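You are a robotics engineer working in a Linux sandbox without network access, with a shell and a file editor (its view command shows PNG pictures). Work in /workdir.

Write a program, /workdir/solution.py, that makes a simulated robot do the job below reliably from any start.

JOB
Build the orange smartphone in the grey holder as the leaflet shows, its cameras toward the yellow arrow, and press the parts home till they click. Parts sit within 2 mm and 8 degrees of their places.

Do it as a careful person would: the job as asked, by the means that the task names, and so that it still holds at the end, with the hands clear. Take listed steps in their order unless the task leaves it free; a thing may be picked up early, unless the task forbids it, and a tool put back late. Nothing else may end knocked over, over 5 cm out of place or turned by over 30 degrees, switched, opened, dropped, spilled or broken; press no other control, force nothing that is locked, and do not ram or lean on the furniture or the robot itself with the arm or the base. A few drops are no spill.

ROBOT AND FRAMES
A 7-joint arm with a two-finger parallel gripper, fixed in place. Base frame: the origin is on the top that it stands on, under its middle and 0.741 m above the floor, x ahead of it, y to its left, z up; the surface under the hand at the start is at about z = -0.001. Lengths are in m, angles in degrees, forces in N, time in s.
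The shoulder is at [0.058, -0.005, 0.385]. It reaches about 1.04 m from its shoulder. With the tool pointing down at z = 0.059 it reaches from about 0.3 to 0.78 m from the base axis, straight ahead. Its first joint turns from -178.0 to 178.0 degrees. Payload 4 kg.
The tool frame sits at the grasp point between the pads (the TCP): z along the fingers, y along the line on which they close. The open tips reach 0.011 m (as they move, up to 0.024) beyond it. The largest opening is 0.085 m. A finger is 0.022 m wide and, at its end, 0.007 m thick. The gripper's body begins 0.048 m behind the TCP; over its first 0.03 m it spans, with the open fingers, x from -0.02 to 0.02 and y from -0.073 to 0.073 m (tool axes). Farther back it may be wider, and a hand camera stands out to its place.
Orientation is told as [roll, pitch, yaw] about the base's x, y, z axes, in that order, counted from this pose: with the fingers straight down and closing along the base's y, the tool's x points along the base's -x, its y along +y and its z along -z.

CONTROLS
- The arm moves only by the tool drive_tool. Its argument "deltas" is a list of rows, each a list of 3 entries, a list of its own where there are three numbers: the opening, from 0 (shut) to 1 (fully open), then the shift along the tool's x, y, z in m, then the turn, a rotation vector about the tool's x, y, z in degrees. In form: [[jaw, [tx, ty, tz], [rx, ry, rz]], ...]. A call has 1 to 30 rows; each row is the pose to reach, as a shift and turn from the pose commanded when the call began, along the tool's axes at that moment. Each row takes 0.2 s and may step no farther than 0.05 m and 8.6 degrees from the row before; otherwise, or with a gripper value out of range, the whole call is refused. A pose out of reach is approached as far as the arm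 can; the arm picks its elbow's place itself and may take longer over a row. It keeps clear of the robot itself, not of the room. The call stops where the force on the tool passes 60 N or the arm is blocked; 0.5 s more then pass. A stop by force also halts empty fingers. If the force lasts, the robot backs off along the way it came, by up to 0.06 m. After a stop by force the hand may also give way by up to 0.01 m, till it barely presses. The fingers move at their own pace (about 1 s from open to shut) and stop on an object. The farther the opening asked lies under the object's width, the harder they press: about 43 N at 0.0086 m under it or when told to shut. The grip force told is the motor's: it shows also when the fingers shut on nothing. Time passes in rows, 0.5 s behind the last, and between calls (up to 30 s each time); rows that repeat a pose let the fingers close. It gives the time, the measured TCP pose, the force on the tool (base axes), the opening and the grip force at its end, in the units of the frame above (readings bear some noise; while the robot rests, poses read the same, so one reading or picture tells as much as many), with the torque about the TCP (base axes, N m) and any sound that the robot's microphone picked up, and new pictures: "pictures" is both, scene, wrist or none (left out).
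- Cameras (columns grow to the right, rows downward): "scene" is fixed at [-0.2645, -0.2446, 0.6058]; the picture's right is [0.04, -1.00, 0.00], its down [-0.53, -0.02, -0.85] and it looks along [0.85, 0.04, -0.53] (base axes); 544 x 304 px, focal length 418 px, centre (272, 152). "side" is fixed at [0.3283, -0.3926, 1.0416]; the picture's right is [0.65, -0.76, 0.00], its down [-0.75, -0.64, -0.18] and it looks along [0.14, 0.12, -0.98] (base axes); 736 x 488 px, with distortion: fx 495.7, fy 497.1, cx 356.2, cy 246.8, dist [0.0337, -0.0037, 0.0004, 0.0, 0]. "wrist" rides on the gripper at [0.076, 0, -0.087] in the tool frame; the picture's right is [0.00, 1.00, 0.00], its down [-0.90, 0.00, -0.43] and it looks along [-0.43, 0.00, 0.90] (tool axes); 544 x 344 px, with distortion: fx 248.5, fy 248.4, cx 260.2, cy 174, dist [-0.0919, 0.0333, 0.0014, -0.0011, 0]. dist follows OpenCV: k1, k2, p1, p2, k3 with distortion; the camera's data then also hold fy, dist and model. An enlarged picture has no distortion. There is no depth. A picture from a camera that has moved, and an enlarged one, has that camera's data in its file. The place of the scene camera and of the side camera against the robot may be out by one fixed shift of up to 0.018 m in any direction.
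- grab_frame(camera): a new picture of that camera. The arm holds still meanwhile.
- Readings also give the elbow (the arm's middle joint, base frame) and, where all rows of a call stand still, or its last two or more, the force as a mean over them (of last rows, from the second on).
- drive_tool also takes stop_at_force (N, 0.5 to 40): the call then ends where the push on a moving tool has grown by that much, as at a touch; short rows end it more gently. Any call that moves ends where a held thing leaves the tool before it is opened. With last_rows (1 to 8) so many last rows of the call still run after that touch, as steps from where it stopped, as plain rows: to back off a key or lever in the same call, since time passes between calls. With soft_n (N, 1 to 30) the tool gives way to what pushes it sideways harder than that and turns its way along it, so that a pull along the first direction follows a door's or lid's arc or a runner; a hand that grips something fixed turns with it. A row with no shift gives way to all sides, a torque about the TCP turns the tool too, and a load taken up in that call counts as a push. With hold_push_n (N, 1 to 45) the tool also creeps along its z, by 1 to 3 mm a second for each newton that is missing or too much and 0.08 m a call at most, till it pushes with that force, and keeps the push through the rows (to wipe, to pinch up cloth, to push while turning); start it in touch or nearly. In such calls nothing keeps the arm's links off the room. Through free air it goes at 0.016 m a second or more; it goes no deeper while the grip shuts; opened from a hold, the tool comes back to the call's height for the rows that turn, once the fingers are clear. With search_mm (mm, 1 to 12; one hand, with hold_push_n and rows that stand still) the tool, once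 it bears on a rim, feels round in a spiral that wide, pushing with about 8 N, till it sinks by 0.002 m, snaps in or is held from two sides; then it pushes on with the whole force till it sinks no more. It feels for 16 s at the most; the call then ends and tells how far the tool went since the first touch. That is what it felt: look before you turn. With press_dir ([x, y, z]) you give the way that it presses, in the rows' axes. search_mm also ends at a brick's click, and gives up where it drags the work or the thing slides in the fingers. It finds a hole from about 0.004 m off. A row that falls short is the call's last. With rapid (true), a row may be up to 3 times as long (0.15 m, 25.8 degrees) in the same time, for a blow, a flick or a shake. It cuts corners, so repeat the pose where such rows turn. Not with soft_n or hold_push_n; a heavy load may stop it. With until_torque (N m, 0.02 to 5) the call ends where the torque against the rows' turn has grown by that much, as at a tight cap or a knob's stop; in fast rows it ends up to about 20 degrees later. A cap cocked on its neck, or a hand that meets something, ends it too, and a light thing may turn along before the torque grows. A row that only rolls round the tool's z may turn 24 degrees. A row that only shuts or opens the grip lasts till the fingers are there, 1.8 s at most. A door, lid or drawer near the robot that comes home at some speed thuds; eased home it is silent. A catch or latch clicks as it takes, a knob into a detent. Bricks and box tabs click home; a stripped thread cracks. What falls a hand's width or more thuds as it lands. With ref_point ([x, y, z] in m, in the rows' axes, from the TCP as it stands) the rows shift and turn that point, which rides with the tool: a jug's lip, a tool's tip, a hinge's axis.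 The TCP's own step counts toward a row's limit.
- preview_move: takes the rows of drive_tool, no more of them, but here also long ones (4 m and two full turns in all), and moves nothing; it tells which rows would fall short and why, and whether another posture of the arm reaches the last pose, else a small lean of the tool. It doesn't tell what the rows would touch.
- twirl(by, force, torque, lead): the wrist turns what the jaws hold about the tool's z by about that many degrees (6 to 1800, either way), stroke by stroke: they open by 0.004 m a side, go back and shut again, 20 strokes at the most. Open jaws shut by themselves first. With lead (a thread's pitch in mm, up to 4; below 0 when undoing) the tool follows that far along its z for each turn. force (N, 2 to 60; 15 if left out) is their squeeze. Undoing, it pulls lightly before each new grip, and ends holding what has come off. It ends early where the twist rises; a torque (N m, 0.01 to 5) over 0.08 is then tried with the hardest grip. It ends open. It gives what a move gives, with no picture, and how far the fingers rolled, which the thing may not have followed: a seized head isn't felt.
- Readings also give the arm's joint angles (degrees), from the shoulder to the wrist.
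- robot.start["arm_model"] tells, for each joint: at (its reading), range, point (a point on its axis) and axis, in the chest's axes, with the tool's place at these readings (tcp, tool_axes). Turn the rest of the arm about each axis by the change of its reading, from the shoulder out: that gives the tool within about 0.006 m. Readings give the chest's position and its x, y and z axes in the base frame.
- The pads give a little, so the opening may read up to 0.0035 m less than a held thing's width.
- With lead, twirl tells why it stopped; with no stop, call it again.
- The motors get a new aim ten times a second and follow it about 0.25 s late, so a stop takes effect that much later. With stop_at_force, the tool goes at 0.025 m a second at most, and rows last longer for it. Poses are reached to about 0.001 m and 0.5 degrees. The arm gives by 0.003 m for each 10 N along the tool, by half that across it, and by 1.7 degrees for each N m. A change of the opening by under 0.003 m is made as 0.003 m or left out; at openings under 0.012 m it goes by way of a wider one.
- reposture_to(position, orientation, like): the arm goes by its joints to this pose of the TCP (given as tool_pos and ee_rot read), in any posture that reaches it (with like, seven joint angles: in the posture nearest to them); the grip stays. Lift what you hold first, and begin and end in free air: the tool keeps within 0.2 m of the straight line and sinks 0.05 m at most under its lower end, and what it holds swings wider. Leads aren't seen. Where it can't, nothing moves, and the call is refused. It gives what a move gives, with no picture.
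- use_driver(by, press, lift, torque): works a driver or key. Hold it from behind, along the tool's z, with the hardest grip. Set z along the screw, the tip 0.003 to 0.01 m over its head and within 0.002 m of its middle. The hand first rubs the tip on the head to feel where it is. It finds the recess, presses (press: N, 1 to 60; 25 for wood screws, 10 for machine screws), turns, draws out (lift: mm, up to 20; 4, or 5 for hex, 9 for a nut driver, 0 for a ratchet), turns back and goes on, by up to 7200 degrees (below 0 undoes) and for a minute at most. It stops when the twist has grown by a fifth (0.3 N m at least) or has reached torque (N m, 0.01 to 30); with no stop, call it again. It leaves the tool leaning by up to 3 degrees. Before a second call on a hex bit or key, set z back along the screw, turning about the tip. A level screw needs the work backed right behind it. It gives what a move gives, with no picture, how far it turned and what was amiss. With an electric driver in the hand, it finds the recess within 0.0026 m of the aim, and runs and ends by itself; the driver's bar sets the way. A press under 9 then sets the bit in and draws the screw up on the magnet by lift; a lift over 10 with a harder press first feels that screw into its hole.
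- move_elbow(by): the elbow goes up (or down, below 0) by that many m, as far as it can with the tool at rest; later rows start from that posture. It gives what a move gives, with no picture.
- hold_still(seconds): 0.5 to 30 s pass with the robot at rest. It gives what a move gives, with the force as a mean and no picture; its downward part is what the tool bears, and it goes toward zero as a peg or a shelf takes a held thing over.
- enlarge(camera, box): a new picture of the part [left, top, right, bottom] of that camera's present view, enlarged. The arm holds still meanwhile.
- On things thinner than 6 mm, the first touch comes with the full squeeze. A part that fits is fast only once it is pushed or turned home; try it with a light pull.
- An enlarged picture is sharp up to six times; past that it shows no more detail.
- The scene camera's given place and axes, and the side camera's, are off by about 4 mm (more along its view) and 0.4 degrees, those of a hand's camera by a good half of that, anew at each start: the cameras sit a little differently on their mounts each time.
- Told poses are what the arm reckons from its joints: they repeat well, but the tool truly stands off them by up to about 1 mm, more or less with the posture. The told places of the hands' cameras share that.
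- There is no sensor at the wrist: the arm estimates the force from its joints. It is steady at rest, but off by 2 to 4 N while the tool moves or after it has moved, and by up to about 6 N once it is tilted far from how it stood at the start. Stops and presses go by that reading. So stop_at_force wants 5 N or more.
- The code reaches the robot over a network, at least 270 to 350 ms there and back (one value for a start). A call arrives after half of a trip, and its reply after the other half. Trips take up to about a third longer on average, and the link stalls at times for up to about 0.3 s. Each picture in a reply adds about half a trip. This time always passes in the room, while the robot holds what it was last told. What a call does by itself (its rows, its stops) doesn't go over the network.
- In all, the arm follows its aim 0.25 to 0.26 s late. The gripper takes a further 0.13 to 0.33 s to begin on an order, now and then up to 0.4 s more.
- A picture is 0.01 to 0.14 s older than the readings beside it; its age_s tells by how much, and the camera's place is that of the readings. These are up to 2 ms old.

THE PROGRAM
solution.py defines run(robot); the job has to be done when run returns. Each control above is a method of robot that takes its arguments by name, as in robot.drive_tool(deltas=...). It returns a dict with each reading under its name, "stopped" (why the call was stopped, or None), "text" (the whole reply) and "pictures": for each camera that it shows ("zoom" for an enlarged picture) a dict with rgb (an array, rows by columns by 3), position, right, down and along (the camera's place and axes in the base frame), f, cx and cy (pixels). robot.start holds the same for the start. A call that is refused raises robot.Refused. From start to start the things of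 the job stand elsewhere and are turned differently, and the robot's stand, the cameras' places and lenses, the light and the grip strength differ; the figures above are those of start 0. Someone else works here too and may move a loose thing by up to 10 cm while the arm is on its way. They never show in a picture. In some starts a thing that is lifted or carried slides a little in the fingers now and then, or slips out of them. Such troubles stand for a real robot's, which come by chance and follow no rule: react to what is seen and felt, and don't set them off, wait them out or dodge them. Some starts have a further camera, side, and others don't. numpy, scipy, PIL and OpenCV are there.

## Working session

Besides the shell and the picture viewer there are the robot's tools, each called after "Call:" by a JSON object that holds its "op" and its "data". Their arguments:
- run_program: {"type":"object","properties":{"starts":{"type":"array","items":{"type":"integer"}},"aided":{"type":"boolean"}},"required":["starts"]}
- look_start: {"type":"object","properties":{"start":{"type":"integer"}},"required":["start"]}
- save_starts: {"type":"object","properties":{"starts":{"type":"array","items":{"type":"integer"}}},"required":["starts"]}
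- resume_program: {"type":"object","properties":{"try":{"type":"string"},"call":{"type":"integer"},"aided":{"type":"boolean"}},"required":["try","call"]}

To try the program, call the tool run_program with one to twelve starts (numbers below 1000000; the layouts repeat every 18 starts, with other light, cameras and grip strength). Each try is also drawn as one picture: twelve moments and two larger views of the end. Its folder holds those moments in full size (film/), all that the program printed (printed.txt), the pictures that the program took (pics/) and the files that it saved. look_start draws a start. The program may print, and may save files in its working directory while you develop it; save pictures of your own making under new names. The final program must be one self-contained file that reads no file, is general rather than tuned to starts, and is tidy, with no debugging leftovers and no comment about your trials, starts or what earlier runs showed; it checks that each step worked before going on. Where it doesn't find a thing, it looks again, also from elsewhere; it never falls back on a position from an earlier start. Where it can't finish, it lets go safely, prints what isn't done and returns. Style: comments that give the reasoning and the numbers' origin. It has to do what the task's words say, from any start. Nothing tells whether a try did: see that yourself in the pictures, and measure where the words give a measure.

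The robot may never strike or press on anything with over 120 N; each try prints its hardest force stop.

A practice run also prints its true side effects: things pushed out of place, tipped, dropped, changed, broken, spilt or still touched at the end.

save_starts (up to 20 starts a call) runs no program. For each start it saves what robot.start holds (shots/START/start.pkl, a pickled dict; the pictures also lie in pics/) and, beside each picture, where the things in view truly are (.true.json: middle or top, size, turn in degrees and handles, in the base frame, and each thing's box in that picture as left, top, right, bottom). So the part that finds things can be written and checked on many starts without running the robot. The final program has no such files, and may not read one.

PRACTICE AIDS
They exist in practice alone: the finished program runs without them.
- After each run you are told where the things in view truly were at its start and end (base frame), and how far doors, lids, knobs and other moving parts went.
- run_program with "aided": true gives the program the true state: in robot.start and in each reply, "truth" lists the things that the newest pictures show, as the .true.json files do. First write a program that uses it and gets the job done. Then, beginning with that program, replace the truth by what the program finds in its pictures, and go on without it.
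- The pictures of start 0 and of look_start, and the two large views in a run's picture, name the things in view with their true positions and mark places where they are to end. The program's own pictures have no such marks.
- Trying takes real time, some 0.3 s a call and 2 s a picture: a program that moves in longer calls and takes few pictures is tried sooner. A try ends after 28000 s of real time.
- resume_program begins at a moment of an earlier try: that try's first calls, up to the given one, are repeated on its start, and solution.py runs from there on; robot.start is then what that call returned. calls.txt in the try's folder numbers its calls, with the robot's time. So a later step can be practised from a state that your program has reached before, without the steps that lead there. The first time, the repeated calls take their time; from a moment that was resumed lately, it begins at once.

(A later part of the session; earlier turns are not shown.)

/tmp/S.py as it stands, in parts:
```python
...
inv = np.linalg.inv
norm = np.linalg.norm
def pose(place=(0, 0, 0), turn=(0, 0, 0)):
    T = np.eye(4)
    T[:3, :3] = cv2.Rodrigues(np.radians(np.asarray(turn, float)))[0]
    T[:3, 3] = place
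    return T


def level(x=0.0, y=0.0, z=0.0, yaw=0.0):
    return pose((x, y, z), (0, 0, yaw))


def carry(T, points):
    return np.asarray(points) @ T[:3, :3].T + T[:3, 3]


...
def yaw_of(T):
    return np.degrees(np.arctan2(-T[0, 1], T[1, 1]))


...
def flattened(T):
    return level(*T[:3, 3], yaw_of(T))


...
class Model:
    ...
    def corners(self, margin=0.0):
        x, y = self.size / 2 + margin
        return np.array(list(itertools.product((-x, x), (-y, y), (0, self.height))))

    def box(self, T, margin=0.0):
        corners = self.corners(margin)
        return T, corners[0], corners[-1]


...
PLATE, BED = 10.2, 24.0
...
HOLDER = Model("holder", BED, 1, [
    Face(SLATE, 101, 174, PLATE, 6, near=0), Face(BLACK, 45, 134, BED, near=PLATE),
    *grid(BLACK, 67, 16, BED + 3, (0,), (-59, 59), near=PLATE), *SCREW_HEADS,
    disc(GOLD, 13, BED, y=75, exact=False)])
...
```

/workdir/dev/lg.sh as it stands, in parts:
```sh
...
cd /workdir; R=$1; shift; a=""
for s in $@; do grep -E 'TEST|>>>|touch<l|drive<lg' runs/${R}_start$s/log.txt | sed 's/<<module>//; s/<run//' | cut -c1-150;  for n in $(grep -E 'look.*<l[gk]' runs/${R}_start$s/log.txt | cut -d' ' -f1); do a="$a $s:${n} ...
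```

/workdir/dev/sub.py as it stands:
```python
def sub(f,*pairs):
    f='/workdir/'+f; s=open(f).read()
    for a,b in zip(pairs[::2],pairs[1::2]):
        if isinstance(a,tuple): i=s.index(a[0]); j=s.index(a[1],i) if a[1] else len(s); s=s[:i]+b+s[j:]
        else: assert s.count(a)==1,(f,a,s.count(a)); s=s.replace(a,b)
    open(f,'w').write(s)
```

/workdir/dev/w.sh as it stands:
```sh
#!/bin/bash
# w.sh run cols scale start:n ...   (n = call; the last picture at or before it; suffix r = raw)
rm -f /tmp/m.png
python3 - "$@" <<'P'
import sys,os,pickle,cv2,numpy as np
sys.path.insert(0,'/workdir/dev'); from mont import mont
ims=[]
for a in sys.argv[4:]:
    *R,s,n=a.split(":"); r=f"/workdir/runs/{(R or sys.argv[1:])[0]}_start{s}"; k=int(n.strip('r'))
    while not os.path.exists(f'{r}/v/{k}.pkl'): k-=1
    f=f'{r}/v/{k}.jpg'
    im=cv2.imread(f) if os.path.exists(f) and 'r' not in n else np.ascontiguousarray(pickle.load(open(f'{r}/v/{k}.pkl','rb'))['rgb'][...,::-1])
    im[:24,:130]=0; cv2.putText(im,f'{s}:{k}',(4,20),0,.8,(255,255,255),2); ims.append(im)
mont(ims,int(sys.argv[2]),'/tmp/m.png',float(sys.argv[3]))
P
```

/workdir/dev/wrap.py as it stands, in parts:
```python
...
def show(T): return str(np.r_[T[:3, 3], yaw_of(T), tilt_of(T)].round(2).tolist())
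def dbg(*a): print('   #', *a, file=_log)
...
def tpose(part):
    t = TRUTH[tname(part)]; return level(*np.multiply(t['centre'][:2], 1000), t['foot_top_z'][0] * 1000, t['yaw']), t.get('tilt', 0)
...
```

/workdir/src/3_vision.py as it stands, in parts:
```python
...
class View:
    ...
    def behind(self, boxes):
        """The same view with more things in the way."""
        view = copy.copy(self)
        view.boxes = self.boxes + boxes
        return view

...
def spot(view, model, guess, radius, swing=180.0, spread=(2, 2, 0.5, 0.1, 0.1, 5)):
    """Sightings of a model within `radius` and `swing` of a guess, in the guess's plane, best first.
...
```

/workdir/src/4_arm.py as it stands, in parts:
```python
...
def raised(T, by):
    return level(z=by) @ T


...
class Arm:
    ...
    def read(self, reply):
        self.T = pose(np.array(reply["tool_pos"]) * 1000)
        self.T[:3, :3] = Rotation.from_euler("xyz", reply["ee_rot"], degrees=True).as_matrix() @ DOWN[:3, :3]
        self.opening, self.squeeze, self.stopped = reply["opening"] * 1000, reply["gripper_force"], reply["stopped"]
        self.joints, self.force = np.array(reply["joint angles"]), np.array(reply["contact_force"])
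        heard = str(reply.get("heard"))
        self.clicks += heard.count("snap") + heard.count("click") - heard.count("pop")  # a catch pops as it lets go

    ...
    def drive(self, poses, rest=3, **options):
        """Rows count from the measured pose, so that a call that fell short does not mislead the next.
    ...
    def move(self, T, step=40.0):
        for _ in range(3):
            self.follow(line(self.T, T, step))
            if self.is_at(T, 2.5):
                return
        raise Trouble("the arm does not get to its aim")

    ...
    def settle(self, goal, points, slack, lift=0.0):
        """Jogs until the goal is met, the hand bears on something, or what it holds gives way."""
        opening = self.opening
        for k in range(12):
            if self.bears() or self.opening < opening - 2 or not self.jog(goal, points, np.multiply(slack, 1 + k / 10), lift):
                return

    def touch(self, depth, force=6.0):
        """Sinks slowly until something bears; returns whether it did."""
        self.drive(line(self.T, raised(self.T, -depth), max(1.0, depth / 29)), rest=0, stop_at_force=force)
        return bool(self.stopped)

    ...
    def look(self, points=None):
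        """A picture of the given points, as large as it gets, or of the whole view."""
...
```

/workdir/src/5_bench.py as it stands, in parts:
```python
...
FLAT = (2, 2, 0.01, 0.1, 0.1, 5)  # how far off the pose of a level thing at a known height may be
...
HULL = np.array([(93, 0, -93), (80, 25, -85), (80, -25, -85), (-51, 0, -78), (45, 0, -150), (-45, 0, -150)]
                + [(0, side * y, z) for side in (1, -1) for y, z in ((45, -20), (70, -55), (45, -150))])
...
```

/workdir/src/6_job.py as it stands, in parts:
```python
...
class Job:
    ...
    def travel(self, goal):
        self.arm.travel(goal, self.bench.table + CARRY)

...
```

```bash
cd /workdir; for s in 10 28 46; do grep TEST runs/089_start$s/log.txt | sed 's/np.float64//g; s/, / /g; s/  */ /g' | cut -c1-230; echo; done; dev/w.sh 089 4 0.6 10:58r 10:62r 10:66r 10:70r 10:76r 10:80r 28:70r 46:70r
```

```text
 # TEST True False
 # TEST wide [333.12 -276.19 8.18 -128.43 2.73] []
 # TEST true [-8.44 0.89 0.0 -9.0 0.0] -1.0 1.0
 # TEST 59 gripped o 20.7 50N rel [-8.44 0.89 -1.0 -9.0 0.0] inhand [12.24 0.05 -22.6 179.6 0.0] 3 2
 # TEST 61 lifted o 20.7 50N rel [-9.85 1.03 -1.0 -9.0 0.0] inhand [12.09 -0.08 -23.0 179.6 0.0] 3 1
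 # TEST 68 over o 20.7 50N rel [-14.0 1.97 0.0 -10.0 0.0] inhand [11.6 -0.19 -22.5 -179.6 0.0] 3 1
 # TEST 70 down 2.4 o 20.7 49N rel [-14.0 1.97 -1.0 -10.0 0.0] inhand [11.74 -0.21 -23.0 -179.6 0.0] 3 2
 # TEST 72 gone 0.0 z -1.0 F [ 0. 3. -2.] o 20.7 49N rel [-14.0 1.97 0.0 -10.0 0.0] inhand [12.0 0.11 -23.0 -179.6 0.0] 3 2
 # TEST 75 gone 6.2 z -0.7 F [-1. 1. -0.] o 20.7 50N rel [-13.4 1.17 -2.0 -10.0 0.0] inhand [12.52 -0.24 -22.3 -179.6 0.0] 2 3
 # TEST 78 gone 11.3 z -0.9 F [-1. 2. -0.] o 20.7 50N rel [-14.0 1.97 -2.0 -10.0 0.0] inhand [11.96 -0.17 -22.1 -179.6 0.0] 2 3
 # TEST 80 end o 20.7 50N rel [-14.0 1.97 -2.0 -10.0 0.0] inhand [11.7 0.01 -21.9 -179.6 0.0] 2 3
 # TEST 83 up o 20.7 50N rel [-14.0 1.97 -1.0 -10.0 0.0] inhand [12.02 -0.25 -22.8 -179.6 0.0] 2 3

 # TEST True False
 # TEST wide [332.95 -275.87 6.78 -128.6 3.18] []
 # TEST true [-8.44 0.89 0.0 -9.0 0.0] -1.0 1.0
 # TEST 61 gripped o 20.7 43N rel [-7.66 1.52 -1.0 -9.0 0.0] inhand [16.82 -0.27 -22.4 -180.0 0.0] 2 2
 # TEST 63 lifted o 20.7 43N rel [-9.07 1.66 -1.0 -9.0 0.0] inhand [16.37 0.13 -22.1 -180.0 0.0] 2 1
 # TEST 67 over o 20.7 42N rel [-12.6 1.77 -1.0 -10.0 0.0] inhand [16.12 0.02 -22.9 -179.5 0.0] 2 2
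 # TEST 69 down -2.3 o 20.7 42N rel [-13.4 1.17 -2.0 -10.0 0.0] inhand [16.42 0.12 -20.5 -179.5 0.0] 1 3
 # TEST 71 gone 0.0 z 0.4 F [0. 1. 1.] o 20.7 43N rel [-12.6 1.77 -2.0 -10.0 0.0] inhand [16.9 -0.01 -20.9 -179.5 0.0] 1 3
 # TEST 74 gone 5.7 z -0.8 F [1. 4. 3.] o 20.7 43N rel [-14.0 1.97 -2.0 -10.0 0.0] inhand [16.32 0.81 -20.7 -179.9 0.0] 2 7
 # TEST 77 gone 11.0 z -0.1 F [0. 4. 4.] o 20.7 42N rel [-14.0 1.97 -3.0 -10.0 0.0] inhand [16.04 0.32 -20.4 -180.0 0.0] 2 7
 # TEST 79 end o 20.7 44N rel [-14.0 1.97 -1.0 -10.0 0.0] inhand [16.22 0.58 -20.6 -180.0 0.0] 2 5
 # TEST 82 up o 20.7 43N rel [-14.8 1.37 -2.0 -10.0 0.0] inhand [16.02 0.2 -21.3 -179.9 0.0] 2 7

 # TEST True False
 # TEST wide [333.78 -275.83 2.84 -128.24 2.65] []
 # TEST true [-8.44 0.89 0.0 -9.0 0.0] -1.0 1.0
 # TEST 54 gripped o 20.9 46N rel [-9.07 1.66 -2.0 -9.0 0.0] inhand [4.28 0.1 -22.7 179.7 0.0] 2 3
 # TEST 56 lifted o 20.9 46N rel [-9.07 1.66 -2.0 -9.0 0.0] inhand [4.93 0.24 -22.4 179.7 0.0] 2 3
 # TEST 60 over o 20.9 45N rel [-12.0 0.97 0.0 -9.0 0.0] inhand [4.74 -0.3 -22.5 -179.9 0.0] 2 2
 # TEST 62 down -0.3 o 20.9 45N rel [-11.81 2.37 0.0 -9.0 0.0] inhand [5.22 0.56 -22.8 -179.9 0.0] 2 2
 # TEST 64 gone 0.0 z -0.3 F [-0. 2. 0.] o 20.9 46N rel [-12.02 0.76 -3.0 -9.0 0.0] inhand [5.1 -0.27 -20.5 179.2 0.0] 1 5
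 # TEST 67 gone 6.1 z -0.5 F [-2. 0. -1.] o 20.9 46N rel [-12.02 0.76 -2.0 -8.0 0.0] inhand [5.78 -0.02 -22.3 179.1 0.0] 3 8
 # TEST 70 gone 11.2 z -0.8 F [-1. 1. -1.] o 20.9 46N rel [-12.0 0.97 -3.0 -9.0 0.0] inhand [5.56 -0.56 -22.0 -179.9 0.0] 3 8
 # TEST 72 end o 20.9 46N rel [-12.6 1.77 -3.0 -9.0 0.0] inhand [5.18 0.28 -21.9 -179.9 0.0] 3 8
 # TEST 75 up o 20.9 46N rel [-12.6 1.77 -3.0 -9.0 0.0] inhand [5.08 0.08 -22.2 -179.9 0.0] 3 8
```

View /tmp/m.png

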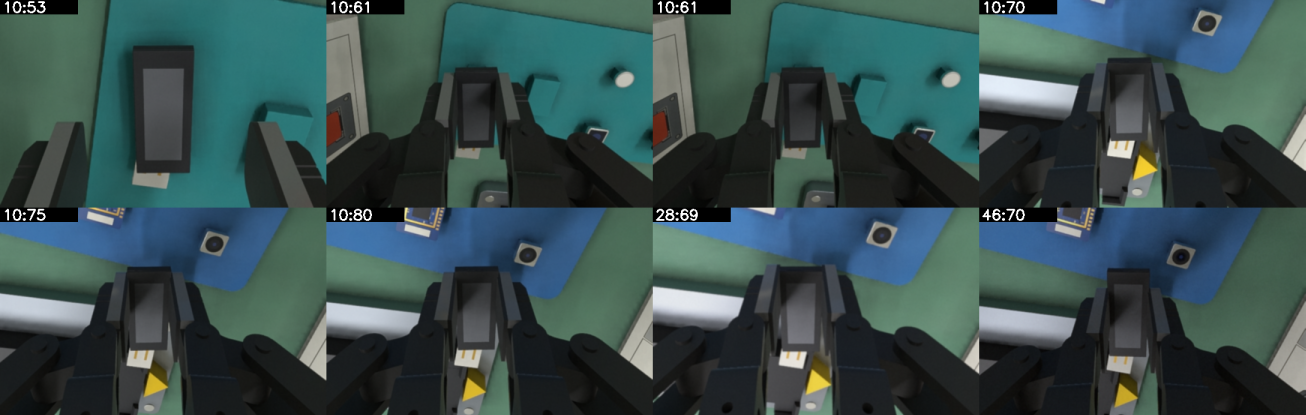

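```bash
cd /workdir && python3 - <<'E'
exec(open('dev/sub.py').read())
sub('dev/pair8.txt',
"job.travel(raised(hook @ grip, 8)); arm.settle(raised(hook @ grip, 6), HULL[:2] * 0.1, (.4, .4, .8)); rel('over')\narm.touch(12); rel('down %.1f' % (arm.T - hook @ grip)[2, 3])\nstart = arm.T; Nn = hook @ R;",
"""job.travel(raised(hook @ grip, 8)); Nn = hook @ level(*R[:2, 3], 0, yaw_of(R))
for k in range(4): arm.drive([arm.T] * 27); rel('wait')
v = arm.look(carry(tpose(narrow)[0], narrow.corners(15))); Wh = arm.T @ inv(grip)
ss = spot(v.behind([wide.box(Wh, 0.3)]), narrow, raised(flattened(Wh), -0.3), 20, 25, FLAT); dbg('TEST seen', [(round(s.score, 2), show(s.T)) for s in ss[:3]], show(tpose(narrow)[0]))
goal = level(*(Nn - tpose(narrow)[0])[:2, 3]) @ arm.T
arm.move(goal); arm.settle(goal, HULL[:2] * 0.1, (.4, .4, .8)); rel('over')
arm.touch(14); rel('down %.1f' % (arm.T - hook @ grip)[2, 3])
start = arm.T;""",
"gone > 12 and norm(arm.force) < 8: break", "gone > 62: break",
"tpose(wide)[1], tpose(narrow)[1])", "tpose(wide)[1], tpose(narrow)[1], 'N', carry(inv(job.at[HOLDER]), tpose(narrow)[0][:3, 3]).round(1))")
E
dev/w.sh 089 2 1.2 10:68r 10:70r
```

```text
(no output)
```

View /tmp/m.png

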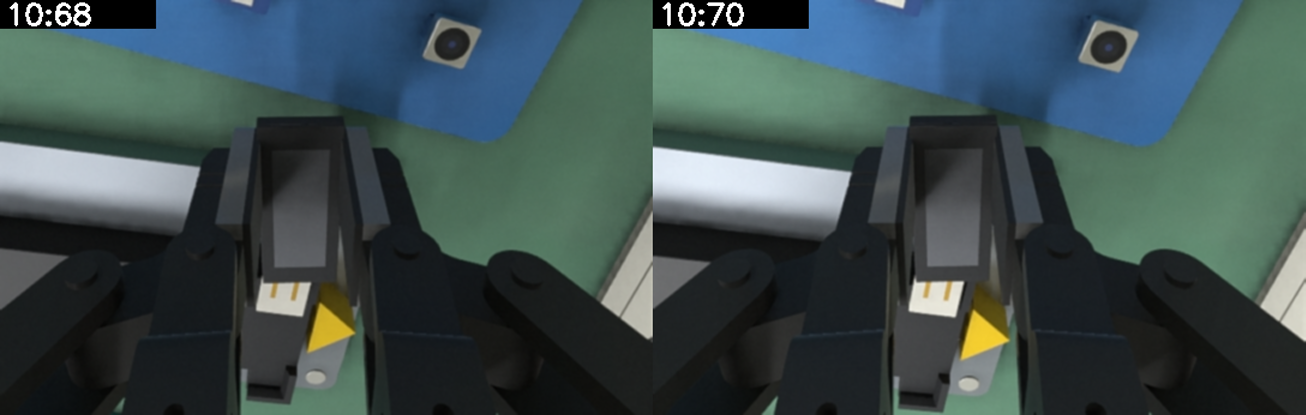

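Call:
{"op": "run_program", "data": {"starts": [10,28], "aided": true}}

```text
start 10: the program ran to its end; ended at 181 s after 109 calls; force stops 0; side effects: none; picture: runs/090_start10/film.png
truly, at the start (base frame, m): small phone frame middle [0.422, 0.079, 0.011], turned -144.0 degrees; phone earpiece middle [0.552, -0.049, 0.011], turned -144.0 degrees; headphone jack middle [0.625, 0.004, 0.011], turned -144.0 degrees; sim reader middle [0.514, 0.078, 0.011], turned -144.0 degrees; memory card reader middle [0.551, 0.105, 0.011], turned -144.0 degrees; vibration motor middle [0.482, 0.123, 0.011], turned -144.0 degrees; phone loudspeaker middle [0.256, -0.144, 0.011], turned -138.0 degrees; rear camera middle [0.515, -0.076, 0.012], turned -144.0 degrees; front camera middle [0.59, -0.022, 0.011], turned -144.0 degrees; small main board middle [0.494, -0.017, 0.01], turned -144.0 degrees; large shield middle [0.551, 0.025, 0.011], turned -144.0 degrees; small shield middle [0.591, 0.054, 0.011], turned -144.0 degrees; charging port board middle [0.483, 0.186, 0.011], turned -144.0 degrees; small phone battery middle [0.201, -0.093, 0.011], turned -138.0 degrees; wide board bracket middle [0.334, -0.276, 0.009], turned -129.0 degrees; narrow antenna bracket middle [0.34, -0.27, 0.008], turned -138.0 degrees
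truly, at the end (base frame, m): small phone frame middle [0.422, 0.079, 0.011], turned -144.0 degrees; phone earpiece middle [0.552, -0.049, 0.011], turned -144.0 degrees; headphone jack middle [0.625, 0.004, 0.011], turned -144.0 degrees; sim reader middle [0.514, 0.078, 0.011], turned -144.0 degrees; memory card reader middle [0.551, 0.105, 0.011], turned -144.0 degrees; vibration motor middle [0.482, 0.123, 0.011], turned -144.0 degrees; phone loudspeaker middle [0.256, -0.144, 0.011], turned -138.0 degrees; rear camera middle [0.514, -0.076, 0.012], turned -140.0 degrees; front camera middle [0.59, -0.022, 0.011], turned -144.0 degrees; small main board middle [0.494, -0.017, 0.01], turned -144.0 degrees; large shield middle [0.551, 0.025, 0.011], turned -144.0 degrees; small shield middle [0.591, 0.054, 0.011], turned -144.0 degrees; charging port board middle [0.483, 0.186, 0.011], turned -144.0 degrees; small phone battery middle [0.201, -0.093, 0.011], turned -138.0 degrees; wide board bracket middle [0.528, -0.069, 0.014], turned 58.0 degrees; narrow antenna bracket middle [0.521, -0.078, 0.013], turned 50.0 degrees
calls 109 real 127 cpu 8

start 28: the program ran to its end; ended at 204 s after 124 calls; force stops 0; side effects: none; picture: runs/090_start28/film.png
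truly, at the start (base frame, m): small phone frame middle [0.422, 0.079, 0.009], turned -144.0 degrees; phone earpiece middle [0.552, -0.049, 0.009], turned -144.0 degrees; headphone jack middle [0.625, 0.004, 0.009], turned -144.0 degrees; sim reader middle [0.514, 0.078, 0.009], turned -144.0 degrees; memory card reader middle [0.551, 0.105, 0.009], turned -144.0 degrees; vibration motor middle [0.482, 0.123, 0.009], turned -144.0 degrees; phone loudspeaker middle [0.256, -0.144, 0.009], turned -138.0 degrees; rear camera middle [0.515, -0.076, 0.01], turned -144.0 degrees; front camera middle [0.59, -0.022, 0.009], turned -144.0 degrees; small main board middle [0.494, -0.017, 0.008], turned -144.0 degrees; large shield middle [0.551, 0.025, 0.008], turned -144.0 degrees; small shield middle [0.591, 0.054, 0.008], turned -144.0 degrees; charging port board middle [0.483, 0.186, 0.009], turned -144.0 degrees; small phone battery middle [0.201, -0.093, 0.009], turned -138.0 degrees; wide board bracket middle [0.334, -0.276, 0.007], turned -129.0 degrees; narrow antenna bracket middle [0.34, -0.27, 0.006], turned -138.0 degrees
truly, at the end (base frame, m): small phone frame middle [0.422, 0.079, 0.009], turned -144.0 degrees; phone earpiece middle [0.552, -0.049, 0.009], turned -144.0 degrees; headphone jack middle [0.625, 0.004, 0.009], turned -144.0 degrees; sim reader middle [0.514, 0.078, 0.009], turned -144.0 degrees; memory card reader middle [0.551, 0.105, 0.009], turned -144.0 degrees; vibration motor middle [0.482, 0.123, 0.009], turned -144.0 degrees; phone loudspeaker middle [0.256, -0.144, 0.009], turned -138.0 degrees; rear camera middle [0.515, -0.076, 0.01], turned -144.0 degrees; front camera middle [0.59, -0.022, 0.009], turned -144.0 degrees;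 small main board middle [0.494, -0.017, 0.008], turned -144.0 degrees; large shield middle [0.551, 0.025, 0.008], turned -144.0 degrees; small shield middle [0.591, 0.054, 0.008], turned -144.0 degrees; charging port board middle [0.483, 0.186, 0.009], turned -144.0 degrees; small phone battery middle [0.201, -0.093, 0.009], turned -138.0 degrees; wide board bracket middle [0.518, -0.043, 0.003], turned 52.0 degrees; narrow antenna bracket middle [0.508, -0.053, 0.002], turned 44.0 degrees
calls 124 real 153 cpu 10
```

```bash
cd /workdir && for s in 10 28; do grep TEST runs/090_start$s/log.txt | sed 's/np.float64//g; s/, / /g; s/  */ /g; s/ # TEST //' | cut -c1-200 | tail -n +5 | head -24; echo; done; dev/w.sh 090 4 0.6 10:78r 10:84r 10:88r 10:92r 28:80r 28:88r 28:96r 28:102r
```

```text
53 lifted o 20.7 50N rel [-8.44 0.89 -1.0 -9.0 0.0] inhand [12.56 -0.36 -23.2 179.5 0.0] 2 2 N [155.5 107.4 36.6]
57 wait o 20.7 50N rel [-11.2 1.57 -2.0 -9.0 0.0] inhand [11.94 0.17 -22.1 -179.7 0.0] 2 3 N [-50.7 55.6 31.6]
59 wait o 20.7 50N rel [-11.2 1.57 -1.0 -9.0 0.0] inhand [11.86 0.11 -22.1 -179.7 0.0] 2 2 N [-50.7 55.6 32.6]
61 wait o 20.7 50N rel [-11.2 1.57 -1.0 -9.0 0.0] inhand [11.94 0.17 -22.1 -179.7 0.0] 2 2 N [-50.7 55.6 32.6]
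63 wait o 20.7 50N rel [-11.2 1.57 -1.0 -9.0 0.0] inhand [11.94 0.17 -22.1 -179.7 0.0] 2 2 N [-50.7 55.6 32.6]
seen [] [453.0 -90.0 31.0 44.0 0.0]
66 over o 20.7 50N rel [-11.2 1.57 -1.0 -9.0 0.0] inhand [11.72 -0.37 -22.1 -179.7 0.0] 2 2 N [-54.2 54.8 32.6]
68 down -0.4 o 20.7 50N rel [-11.2 1.57 -1.0 -9.0 0.0] inhand [11.42 -0.47 -22.3 -179.7 0.0] 2 3 N [-54.2 54.8 23.6]
70 gone 0.0 z -0.4 F [-3. 3. 2.] o 20.7 50N rel [-11.2 1.57 -2.0 -9.0 0.0] inhand [12.05 -0.59 -21.9 -179.5 0.0] 2 3 N [-54.9 55.5 22.6]
74 gone 8.6 z -0.2 F [-1. 2. -2.] o 20.7 50N rel [-11.2 1.57 -2.0 -9.0 0.0] inhand [11.78 0.05 -21.1 -179.7 0.0] 1 4 N [-64.2 61.6 23.6]
76 gone 12.1 z -0.3 F [ 0. 3. -1.] o 20.7 50N rel [-11.2 1.57 -2.0 -9.0 0.0] inhand [12.06 0.01 -21.0 -179.7 0.0] 1 4 N [-66.4 63.7 23.6]
79 gone 18.6 z -0.2 F [-1. 3. -2.] o 20.7 50N rel [-11.2 1.57 -2.0 -9.0 0.0] inhand [12.34 -0.03 -21.1 -179.7 0.0] 1 4 N [-71.4 67.1 23.6]
82 gone 24.5 z -1.4 F [-1. 2. -0.] o 20.7 50N rel [-11.2 1.57 -2.0 -9.0 0.0] inhand [11.76 -0.09 -20.9 -179.7 0.0] 1 4 N [-76.4 70.6 22.6]
84 gone 27.3 z -0.1 F [-0. 3. -0.] o 20.7 50N rel [-11.2 1.57 -2.0 -9.0 0.0] inhand [12.34 -0.03 -21.2 -179.7 0.0] 1 4 N [-78.6 72.6 23.6]
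87 gone 33.2 z 0.0 F [-0. 2. 0.] o 20.7 50N rel [-11.2 1.57 -2.0 -9.0 0.0] inhand [11.58 -0.35 -21.3 -179.7 0.0] 1 4 N [-84.3 75.3 23.6]
90 gone 39.7 z 0.0 F [-0. 2. -1.] o 20.7 50N rel [-11.2 1.57 -2.0 -9.0 0.0] inhand [11.7 -0.51 -21.3 -179.7 0.0] 1 4 N [-89.3 78.8 23.6]
92 gone 42.8 z -1.1 F [-1. 2. -1.] o 20.7 50N rel [-11.2 1.57 -2.0 -9.0 0.0] inhand [12.04 -0.13 -21.2 -179.7 0.0] 1 4 N [-91.5 80.8 22.6]
95 gone 48.2 z -0.2 F [-1. 3. -2.] o 20.7 50N rel [-11.2 1.57 -2.0 -9.0 0.0] inhand [12.1 0.29 -21.1 -179.7 0.0] 1 4 N [-95.8 85. 23.6]
98 gone 54.7 z -0.1 F [-2. 2. -1.] o 20.7 50N rel [-11.2 1.57 -2.0 -9.0 0.0] inhand [11.46 -0.19 -21.2 -179.7 0.0] 1 4 N [-101.6 87.7 23.6]
100 gone 57.5 z -0.8 F [-1. 1. -1.] o 20.7 49N rel [-10.6 0.78 -2.0 -9.0 0.0] inhand [12.56 -0.49 -21.5 -179.7 0.0] 1 4 N [-103.7 89.8 22.6]
103 gone 63.6 z -0.7 F [-2. 1. -1.] o 20.7 50N rel [-12.0 0.97 -2.0 -9.0 0.0] inhand [11.22 -0.38 -21.6 -179.7 0.0] 1 4 N [-108.8 93.2 22.6]
104 end o 20.7 50N rel [-12.0 0.97 -2.0 -9.0 0.0] inhand [11.22 -0.38 -21.6 -179.7 0.0] 1 4 N [-108.8 93.2 22.6]
107 up o 20.7 50N rel [-10.6 0.78 -2.0 -9.0 0.0] inhand [12.5 -0.41 -21.3 -179.7 0.0] 1 4 N [-108.8 93.2 37.6]

67 lifted o 20.7 42N rel [-9.07 1.66 -1.0 -9.0 0.0] inhand [17.1 0.34 -22.9 -180.0 0.0] 2 2 N [153.4 108.2 36.5]
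71 wait o 20.7 43N rel [-9.83 1.21 -2.0 -9.0 0.0] inhand [16.68 -0.03 -22.7 179.6 0.0] 2 3 N [-51.9 55.2 30.5]
73 wait o 20.7 43N rel [-9.83 1.21 -2.0 -9.0 0.0] inhand [16.68 -0.03 -22.7 179.6 0.0] 2 3 N [-51.9 55.2 30.5]
75 wait o 20.7 43N rel [-9.83 1.21 -2.0 -9.0 0.0] inhand [16.68 -0.03 -22.6 179.6 0.0] 2 3 N [-51.9 55.2 30.5]
77 wait o 20.7 43N rel [-9.83 1.21 -2.0 -9.0 0.0] inhand [16.68 -0.03 -22.7 179.6 0.0] 2 3 N [-51.9 55.2 30.5]
seen [] [453.0 -89.0 27.0 43.0 0.0]
81 over o 20.7 43N rel [-9.83 1.21 -2.0 -9.0 0.0] inhand [16.92 0.16 -22.8 179.6 0.0] 2 3 N [-54. 55.9 30.5]
83 down -1.4 o 20.7 43N rel [-9.83 1.21 -3.0 -9.0 0.0] inhand [16.42 0.15 -21.4 179.6 0.0] 1 4 N [-54. 55.9 21.5]
85 gone 0.0 z 0.5 F [1. 2. 3.] o 20.7 43N rel [-9.83 1.21 -2.0 -9.0 0.0] inhand [16.52 0.35 -21.9 179.6 0.0] 1 3 N [-56.2 56.5 22.5]
89 gone 8.6 z -0.2 F [-2. 3. 2.] o 20.7 43N rel [-11.23 1.38 -3.0 -9.0 0.0] inhand [16.94 0.3 -21.2 179.6 0.0] 1 6 N [-64. 58.4 21.5]
91 gone 12.1 z 0.1 F [-0. 1. 2.] o 20.7 43N rel [-12.63 1.55 -2.0 -9.0 0.0] inhand [16.32 -0.05 -21.5 179.6 0.0] 1 5 N [-65.4 58.4 22.5]
94 gone 17.7 z 0.4 F [0. 3. 1.] o 20.7 43N rel [-12.63 1.55 -2.0 -9.0 0.0] inhand [17.14 0.2 -20.8 179.6 0.0] 1 5 N [-71.1 59.7 23.5]
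97 gone 23.9 z -0.5 F [-1. 5. 3.] o 20.7 43N rel [-12.63 1.55 -3.0 -9.0 0.0] inhand [16.9 0.02 -20.9 179.6 0.0] 1 6 N [-76.8 61. 21.5]
99 gone 26.6 z 0.2 F [-1. 4. 3.] o 20.7 43N rel [-13.42 0.94 -3.0 -9.0 0.0] inhand [16.94 -0.2 -20.6 179.6 0.0] 1 6 N [-78.9 61.6 22.5]
102 gone 32.9 z 0.1 F [0. 3. 2.] o 20.7 43N rel [-14.04 1.72 -1.0 -9.0 0.0] inhand [16.69 0.61 -21.5 179.6 0.0] 1 5 N [-84.6 62.9 23.5]
105 gone 38.7 z -0.8 F [2. 2. 1.] o 20.7 43N rel [-12.63 1.55 -2.0 -9.0 0.0] inhand [17.32 -0.04 -21.6 179.6 0.0] 1 5 N [-91. 63.5 21.5]
107 gone 41.4 z 0.2 F [1. 3. 1.] o 20.7 43N rel [-14.04 1.72 -2.0 -9.0 0.0] inhand [16.64 0.19 -21.6 179.6 0.0] 1 5 N [-93.1 64.1 22.5]
110 gone 47.6 z -0.6 F [0. 2. 3.] o 20.7 43N rel [-12.63 1.55 -3.0 -9.0 0.0] inhand [17.04 -0.0 -20.8 179.6 0.0] 1 6 N [-100.2 65.4 21.5]
113 gone 53.4 z -0.3 F [-0. 1. 4.] o 20.7 43N rel [-13.42 0.94 -2.0 -9.0 0.0] inhand [16.94 0.3 -21.1 179.6 0.0] 1 6 N [-105.2 67.4 22.5]
115 gone 56.2 z -0.3 F [1. 2. 2.] o 20.7 43N rel [-12.63 1.55 -2.0 -9.0 0.0] inhand [17.32 -0.04 -21.1 179.6 0.0] 1 6 N [-108.7 66.6 22.5]
118 gone 62.4 z -0.1 F [1. 2. 1.] o 20.7 44N rel [-13.42 0.94 -2.0 -9.0 0.0] inhand [17.06 0.14 -21.3 179.6 0.0] 1 6 N [-113.7 68.6 22.5]
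119 end o 20.7 44N rel [-13.42 0.94 -2.0 -9.0 0.0] inhand [17.06 0.14 -21.3 179.6 0.0] 1 6 N [-113.7 68.6 22.5]
122 up o 20.7 42N rel [-13.42 0.94 -2.0 -9.0 0.0] inhand [16.79 -0.33 -21.6 179.6 0.0] 1 6 N [-114.4 67.8 37.5]
```

View /tmp/m.png

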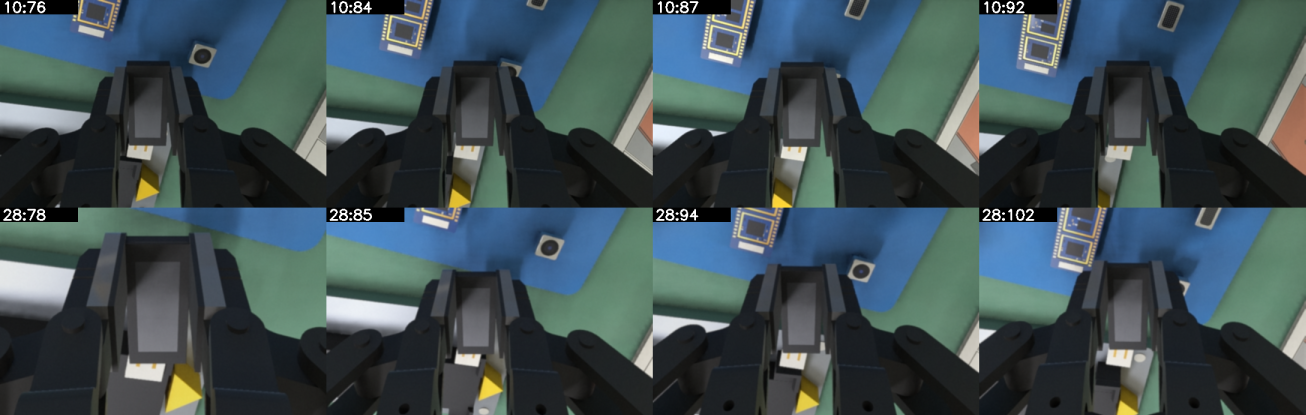

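```bash
cd /workdir && python3 - <<'E'
exec(open('dev/sub.py').read())
sub('dev/pair8.txt',
"hooks = [job.at[HOLDER] @ level(yaw=yaw) @ level(-end * (27.5 + 26.3), -side * (64 - 8.5), BED + 1) @ inv(",
"hooks = [job.at[HOLDER] @ level(yaw=yaw) @ level(end * 22.5, -side * (51 - 9), BED) @ pose(turn=(0, end * lean, 0)) @ level(-end * 21.3, 0, -3) @ inv(",
"angle, turn, gx =", "angle, turn, gx, lean, down =",
"(arm.force[2] - 4) / 8", "(arm.force[2] - down) / 3",
"np.clip(start[2, 3] - arm.T[2, 3] + ", "np.clip(start[2, 3] - arm.T[2, 3] + ",
"way = Nn[:3, :2] @", "Nn = flattened(Nn); way = Nn[:3, :2] @",
"for k in range(4): arm.drive([arm.T] * 27); rel('wait')", "rel('wait')",
"if gone > last + 5 or k % 5 == 4:", "if gone > last + 5 or k % 5 == 4 or k < 8:",
"gone > 62", "gone > 55",
)
E
cat > dev/cfg.json <<'E'
{"tries":16,"real":900,"calls":500,"only":["frame","wide"],"groups":{"10":["code","pair8.txt"],"28":["code","pair8.txt"],"46":["code","pair8.txt"]},"v":{"10":[20,0,12,20,8],"28":[20,0,14,30,12],"46":[50,0,5]}}
E
```

```text
(no output)
```

Call:
{"op": "run_program", "data": {"starts": [10,28], "aided": true}}

```text
start 10: the program ran to its end; ended at 153 s after 108 calls; force stops 0; side effects: none; picture: runs/091_start10/film.png
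truly, at the start (base frame, m): small phone frame middle [0.422, 0.079, 0.011], turned -144.0 degrees; phone earpiece middle [0.552, -0.049, 0.011], turned -144.0 degrees; headphone jack middle [0.625, 0.004, 0.011], turned -144.0 degrees; sim reader middle [0.514, 0.078, 0.011], turned -144.0 degrees; memory card reader middle [0.551, 0.105, 0.011], turned -144.0 degrees; vibration motor middle [0.482, 0.123, 0.011], turned -144.0 degrees; phone loudspeaker middle [0.256, -0.144, 0.011], turned -138.0 degrees; rear camera middle [0.515, -0.076, 0.012], turned -144.0 degrees; front camera middle [0.59, -0.022, 0.011], turned -144.0 degrees; small main board middle [0.494, -0.017, 0.01], turned -144.0 degrees; large shield middle [0.551, 0.025, 0.011], turned -144.0 degrees; small shield middle [0.591, 0.054, 0.011], turned -144.0 degrees; charging port board middle [0.483, 0.186, 0.011], turned -144.0 degrees; small phone battery middle [0.201, -0.093, 0.011], turned -138.0 degrees; wide board bracket middle [0.334, -0.276, 0.009], turned -129.0 degrees; narrow antenna bracket middle [0.34, -0.27, 0.008], turned -138.0 degrees
truly, at the end (base frame, m): small phone frame middle [0.422, 0.079, 0.011], turned -144.0 degrees; phone earpiece middle [0.552, -0.049, 0.011], turned -144.0 degrees; headphone jack middle [0.625, 0.004, 0.011], turned -144.0 degrees; sim reader middle [0.514, 0.078, 0.011], turned -144.0 degrees; memory card reader middle [0.551, 0.105, 0.011], turned -144.0 degrees; vibration motor middle [0.482, 0.123, 0.011], turned -144.0 degrees; phone loudspeaker middle [0.256, -0.144, 0.011], turned -138.0 degrees; rear camera middle [0.515, -0.076, 0.012], turned -144.0 degrees; front camera middle [0.59, -0.022, 0.011], turned -144.0 degrees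; small main board middle [0.494, -0.017, 0.01], turned -144.0 degrees; large shield middle [0.551, 0.025, 0.011], turned -144.0 degrees; small shield middle [0.591, 0.054, 0.011], turned -144.0 degrees; charging port board middle [0.483, 0.186, 0.011], turned -144.0 degrees; small phone battery middle [0.201, -0.093, 0.011], turned -138.0 degrees; wide board bracket middle [0.285, -0.088, 0.013], turned -125.0 degrees; narrow antenna bracket middle [0.295, -0.077, 0.018], turned -135.0 degrees
calls 108 real 113 cpu 10

start 28: the program ran to its end; ended at 158 s after 111 calls; force stops 0; side effects: none; picture: runs/091_start28/film.png
truly, at the start (base frame, m): small phone frame middle [0.422, 0.079, 0.009], turned -144.0 degrees; phone earpiece middle [0.552, -0.049, 0.009], turned -144.0 degrees; headphone jack middle [0.625, 0.004, 0.009], turned -144.0 degrees; sim reader middle [0.514, 0.078, 0.009], turned -144.0 degrees; memory card reader middle [0.551, 0.105, 0.009], turned -144.0 degrees; vibration motor middle [0.482, 0.123, 0.009], turned -144.0 degrees; phone loudspeaker middle [0.256, -0.144, 0.009], turned -138.0 degrees; rear camera middle [0.515, -0.076, 0.01], turned -144.0 degrees; front camera middle [0.59, -0.022, 0.009], turned -144.0 degrees; small main board middle [0.494, -0.017, 0.008], turned -144.0 degrees; large shield middle [0.551, 0.025, 0.008], turned -144.0 degrees; small shield middle [0.591, 0.054, 0.008], turned -144.0 degrees; charging port board middle [0.483, 0.186, 0.009], turned -144.0 degrees; small phone battery middle [0.201, -0.093, 0.009], turned -138.0 degrees; wide board bracket middle [0.334, -0.276, 0.007], turned -129.0 degrees; narrow antenna bracket middle [0.34, -0.27, 0.006], turned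 -138.0 degrees
truly, at the end (base frame, m): small phone frame middle [0.422, 0.079, 0.009], turned -144.0 degrees; phone earpiece middle [0.552, -0.049, 0.009], turned -144.0 degrees; headphone jack middle [0.625, 0.004, 0.009], turned -144.0 degrees; sim reader middle [0.514, 0.078, 0.009], turned -144.0 degrees; memory card reader middle [0.551, 0.105, 0.009], turned -144.0 degrees; vibration motor middle [0.482, 0.123, 0.009], turned -144.0 degrees; phone loudspeaker middle [0.256, -0.144, 0.009], turned -138.0 degrees; rear camera middle [0.515, -0.076, 0.01], turned -144.0 degrees; front camera middle [0.59, -0.022, 0.009], turned -144.0 degrees; small main board middle [0.494, -0.017, 0.008], turned -144.0 degrees; large shield middle [0.551, 0.025, 0.008], turned -144.0 degrees; small shield middle [0.591, 0.054, 0.008], turned -144.0 degrees; charging port board middle [0.483, 0.186, 0.009], turned -144.0 degrees; small phone battery middle [0.201, -0.093, 0.009], turned -138.0 degrees; wide board bracket middle [0.284, -0.086, 0.009], turned -129.0 degrees; narrow antenna bracket middle [0.295, -0.075, 0.015], turned -141.0 degrees
calls 111 real 121 cpu 10
```

```bash
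cd /workdir && for s in 10 28; do grep TEST runs/091_start$s/log.txt | sed 's/np.float64//g; s/, / /g; s/  */ /g; s/ # TEST //; s/ 0.0\]/]/g; s/o 20.. //' | cut -c1-200 | tail -n +6 | head -24; echo; done; dev/w.sh 091 4 0.6 10:66r 10:76r 10:88r 10:100r 28:76r 28:88r 28:96r 28:110r
```

```text
60 wait 49N rel [-9.19 0.74 -3.0 -10.0] inhand [-4.94 -1.3 -35.7 1.78] 22 18 N [ -3.8 -42.3 25.5]
seen [((0.0) '[345.13 -36.27 37.32 -139.62]') ((0.0) '[338.39 -41.88 37.32 -137.06]') ((0.0) '[341.81 -40.45 37.32 -132.66]')] [351.0 -52.0 25.0 -136.0]
63 over 50N rel [-9.78 1.55 -3.0 -10.0] inhand [-4.46 -1.43 -35.7 1.78] 22 19 N [ -1.7 -41.6 25.5]
65 down 2.5 50N rel [-11.17 1.77 -3.0 -10.0] inhand [-4.61 -1.56 -35.4 1.84] 22 19 N [ -3.1 -41.6 20.5]
67 gone 0.0 z -0.2 F [-1. -1. 4.] 50N rel [-11.17 1.77 -3.0 -10.0] inhand [-5.15 -1.83 -35.2 1.69] 22 18 N [ -2.4 -42.3 20.5]
69 gone 1.2 z -0.3 F [-3. 0. 5.] 50N rel [-11.76 2.58 -4.0 -10.0] inhand [-5.18 -1.96 -35.1 1.53] 22 18 N [ -1. -42.3 19.5]
71 gone 3.4 z -1.2 F [-3. 1. 5.] 49N rel [-12.57 1.99 -3.0 -10.0] inhand [-4.58 -1.77 -34.2 1.69] 20 16 N [ 0.5 -43.6 20.5]
73 gone 5.2 z -3.1 F [ 1. -1. -2.] 49N rel [-14.0 1.97 -3.0 -9.0] inhand [-6.02 -1.36 -29.3 0.65] 13 11 N [ 4.1 -45.7 23.5]
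75 gone 12.1 z -3.2 F [ 2. -0. 3.] 50N rel [-14.0 1.97 -3.0 -9.0] inhand [-5.58 -1.28 -29.2 0.65] 13 11 N [ 6.2 -46.4 23.5]
77 gone 14.0 z -2.1 F [-1. -1. -2.] 50N rel [-14.0 1.97 -2.0 -9.0] inhand [-6.46 -1.46 -30.3 0.75] 13 11 N [ 9.1 -47.7 24.5]
79 gone 17.8 z -3.3 F [-2. -1. -2.] 50N rel [-14.0 1.97 -3.0 -9.0] inhand [-6.1 -1.42 -29.1 0.65] 13 9 N [ 11.9 -49.1 23.5]
81 gone 20.7 z -3.1 F [-1. -2. -1.] 50N rel [-14.8 1.37 -3.0 -9.0] inhand [-6.19 -0.98 -29.3 0.61] 13 12 N [ 14.1 -49.7 23.5]
84 gone 26.3 z -3.4 F [-0. -0. -1.] 50N rel [-14.0 1.97 -2.0 -9.0] inhand [-6.55 -1.01 -29.0 0.65] 13 9 N [ 20.5 -51.7 24.5]
87 gone 32.6 z -3.7 F [-2. -0. -2.] 50N rel [-14.0 1.97 -3.0 -9.0] inhand [-6.66 -1.35 -28.7 0.65] 13 9 N [ 25.5 -53.7 23.5]
90 gone 38.8 z -3.2 F [-3. 2. 2.] 50N rel [-15.4 2.17 -2.0 -9.0] inhand [-5.82 -1.48 -29.2 0.81] 13 9 N [ 30.4 -55.7 24.5]
92 gone 41.4 z -2.7 F [-2. -1. 0.] 50N rel [-14.0 1.97 -2.0 -9.0] inhand [-6.14 -1.7 -28.7 0.65] 13 9 N [ 34.7 -57.1 25.5]
95 gone 47.3 z -2.4 F [-2. -2. -1.] 50N rel [-14.8 1.37 -2.0 -9.0] inhand [-6.15 -0.7 -29.0 0.65] 13 9 N [ 39.7 -59.1 25.5]
98 gone 53.4 z -3.0 F [-4. -2. 2.] 50N rel [-14.8 1.37 -2.0 -9.0] inhand [-6.63 -1.07 -28.4 0.66] 12 8 N [ 42.6 -60.4 25.5]
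100 gone 54.4 z -2.2 F [-1. -2. -1.] 50N rel [-14.8 1.37 -2.0 -9.0] inhand [-6.49 -1.09 -28.2 0.65] 11 7 N [ 47.6 -62.5 26.5]
102 gone 59.6 z -3.2 F [-2. -2. -2.] 50N rel [-14.61 2.77 -2.0 -9.0] inhand [-6.61 -2.07 -27.2 0.65] 10 6 N [ 50.4 -62.4 26.5]
103 end 50N rel [-14.61 2.77 -2.0 -9.0] inhand [-6.61 -2.07 -27.2 0.65] 10 6 N [ 50.4 -62.4 26.5]
106 up 50N rel [-15.4 2.17 -2.0 -9.0] inhand [-6.34 -1.61 -26.6 0.65] 10 7 N [ 50.4 -63.8 41.5]

63 wait 42N rel [-7.79 0.52 -5.0 -11.0] inhand [-2.9 -1.17 -40.5 2.67] 33 29 N [ -5.1 -42. 26.6]
seen [((0.0) '[348.78 -53.94 41.9 -126.88 0.01]') ((0.0) '[351.5 -55.9 41.9 -125.85 0.01]') ((0.0) '[356.4 -49.11 41.9 -125.85 0.01]')] [352.0 -51.0 24.0 -137.0]
68 over 42N rel [-9.78 1.55 -6.0 -11.0] inhand [-3.01 -1.52 -40.1 2.67] 33 29 N [ -5.1 -42. 25.6]
70 down 1.0 43N rel [-11.17 1.77 -6.0 -11.0] inhand [-2.37 -1.52 -40.0 2.72] 33 29 N [ -5.8 -41.3 17.6]
72 gone 0.0 z -1.3 F [-0. -1. 1.] 42N rel [-11.17 1.77 -5.0 -10.0] inhand [-3.65 -1.52 -38.7 2.67] 30 26 N [ -4.3 -42.7 18.6]
74 gone 3.0 z -2.6 F [-0. -3. 2.] 42N rel [-12.57 1.99 -6.0 -10.0] inhand [-3.46 -1.76 -36.4 2.77] 27 24 N [ -2.9 -44. 18.6]
76 gone 5.8 z -4.4 F [-2. -1. 3.] 42N rel [-14.0 1.97 -4.0 -11.0] inhand [-3.53 -1.68 -34.6 1.78] 24 20 N [ -0.7 -44.7 20.6]
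78 gone 9.5 z -2.9 F [-2. -2. 2.] 43N rel [-14.0 1.97 -4.0 -11.0] inhand [-4.15 -1.53 -33.1 1.67] 22 18 N [ 0.7 -46.1 23.6]
80 gone 11.9 z -2.6 F [-2. -3. 4.] 43N rel [-14.8 1.37 -4.0 -11.0] inhand [-3.86 -1.42 -33.4 1.67] 22 18 N [ 3.6 -47.4 23.6]
82 gone 15.3 z -3.1 F [-2. -1. 1.] 43N rel [-14.8 1.37 -4.0 -11.0] inhand [-4.29 -0.88 -31.9 1.67] 20 16 N [ 5.7 -48.1 24.6]
84 gone 18.1 z -3.7 F [-0. -3. 1.] 42N rel [-14.8 1.37 -4.0 -11.0] inhand [-4.2 -1.31 -32.3 1.67] 20 16 N [ 8.6 -49.4 23.6]
86 gone 21.0 z -3.5 F [-2. -3. 2.] 43N rel [-15.4 2.17 -4.0 -11.0] inhand [-4.07 -1.48 -32.5 1.77] 20 17 N [ 10.7 -50.1 23.6]
89 gone 26.8 z -3.4 F [-1. -1. 2.] 43N rel [-14.8 1.37 -5.0 -11.0] inhand [-4.9 -1.24 -31.6 1.77] 20 18 N [ 16.4 -52.8 23.6]
92 gone 33.2 z -3.8 F [-2. -2. 0.] 42N rel [-15.4 2.17 -5.0 -11.0] inhand [-4.23 -1.59 -31.2 1.67] 20 17 N [ 22.1 -54.1 23.6]
95 gone 39.2 z -3.2 F [-1. -3. 0.] 43N rel [-14.8 1.37 -4.0 -11.0] inhand [-4.04 -1.19 -31.8 1.67] 20 17 N [ 27.8 -56.8 24.6]
97 gone 41.5 z -3.4 F [-1. -2. 1.] 43N rel [-15.4 2.17 -5.0 -11.0] inhand [-4.51 -1.56 -31.6 1.67] 20 17 N [ 30. -57.4 23.6]
100 gone 48.5 z -3.6 F [-1. -2. 3.] 43N rel [-14.8 1.37 -4.0 -11.0] inhand [-4.39 -1.08 -32.4 1.67] 20 17 N [ 36.4 -59.4 23.6]
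103 gone 54.0 z -3.1 F [-1. -2. 4.] 42N rel [-15.4 2.17 -4.0 -11.0] inhand [-4.29 -2.16 -31.9 1.67] 20 16 N [ 41.4 -61.4 24.6]
105 gone 56.5 z -2.2 F [-5. -1. 1.] 42N rel [-15.4 2.17 -4.0 -11.0] inhand [-4.19 -1.81 -31.8 1.64] 19 15 N [ 42.1 -62.1 25.6]
106 end 42N rel [-15.4 2.17 -4.0 -11.0] inhand [-4.19 -1.81 -31.8 1.64] 19 15 N [ 42.1 -62.1 25.6]
109 up 43N rel [-15.4 2.17 -4.0 -11.0] inhand [-4.03 -1.69 -30.4 1.67] 18 15 N [ 44.2 -62.7 41.6]
```

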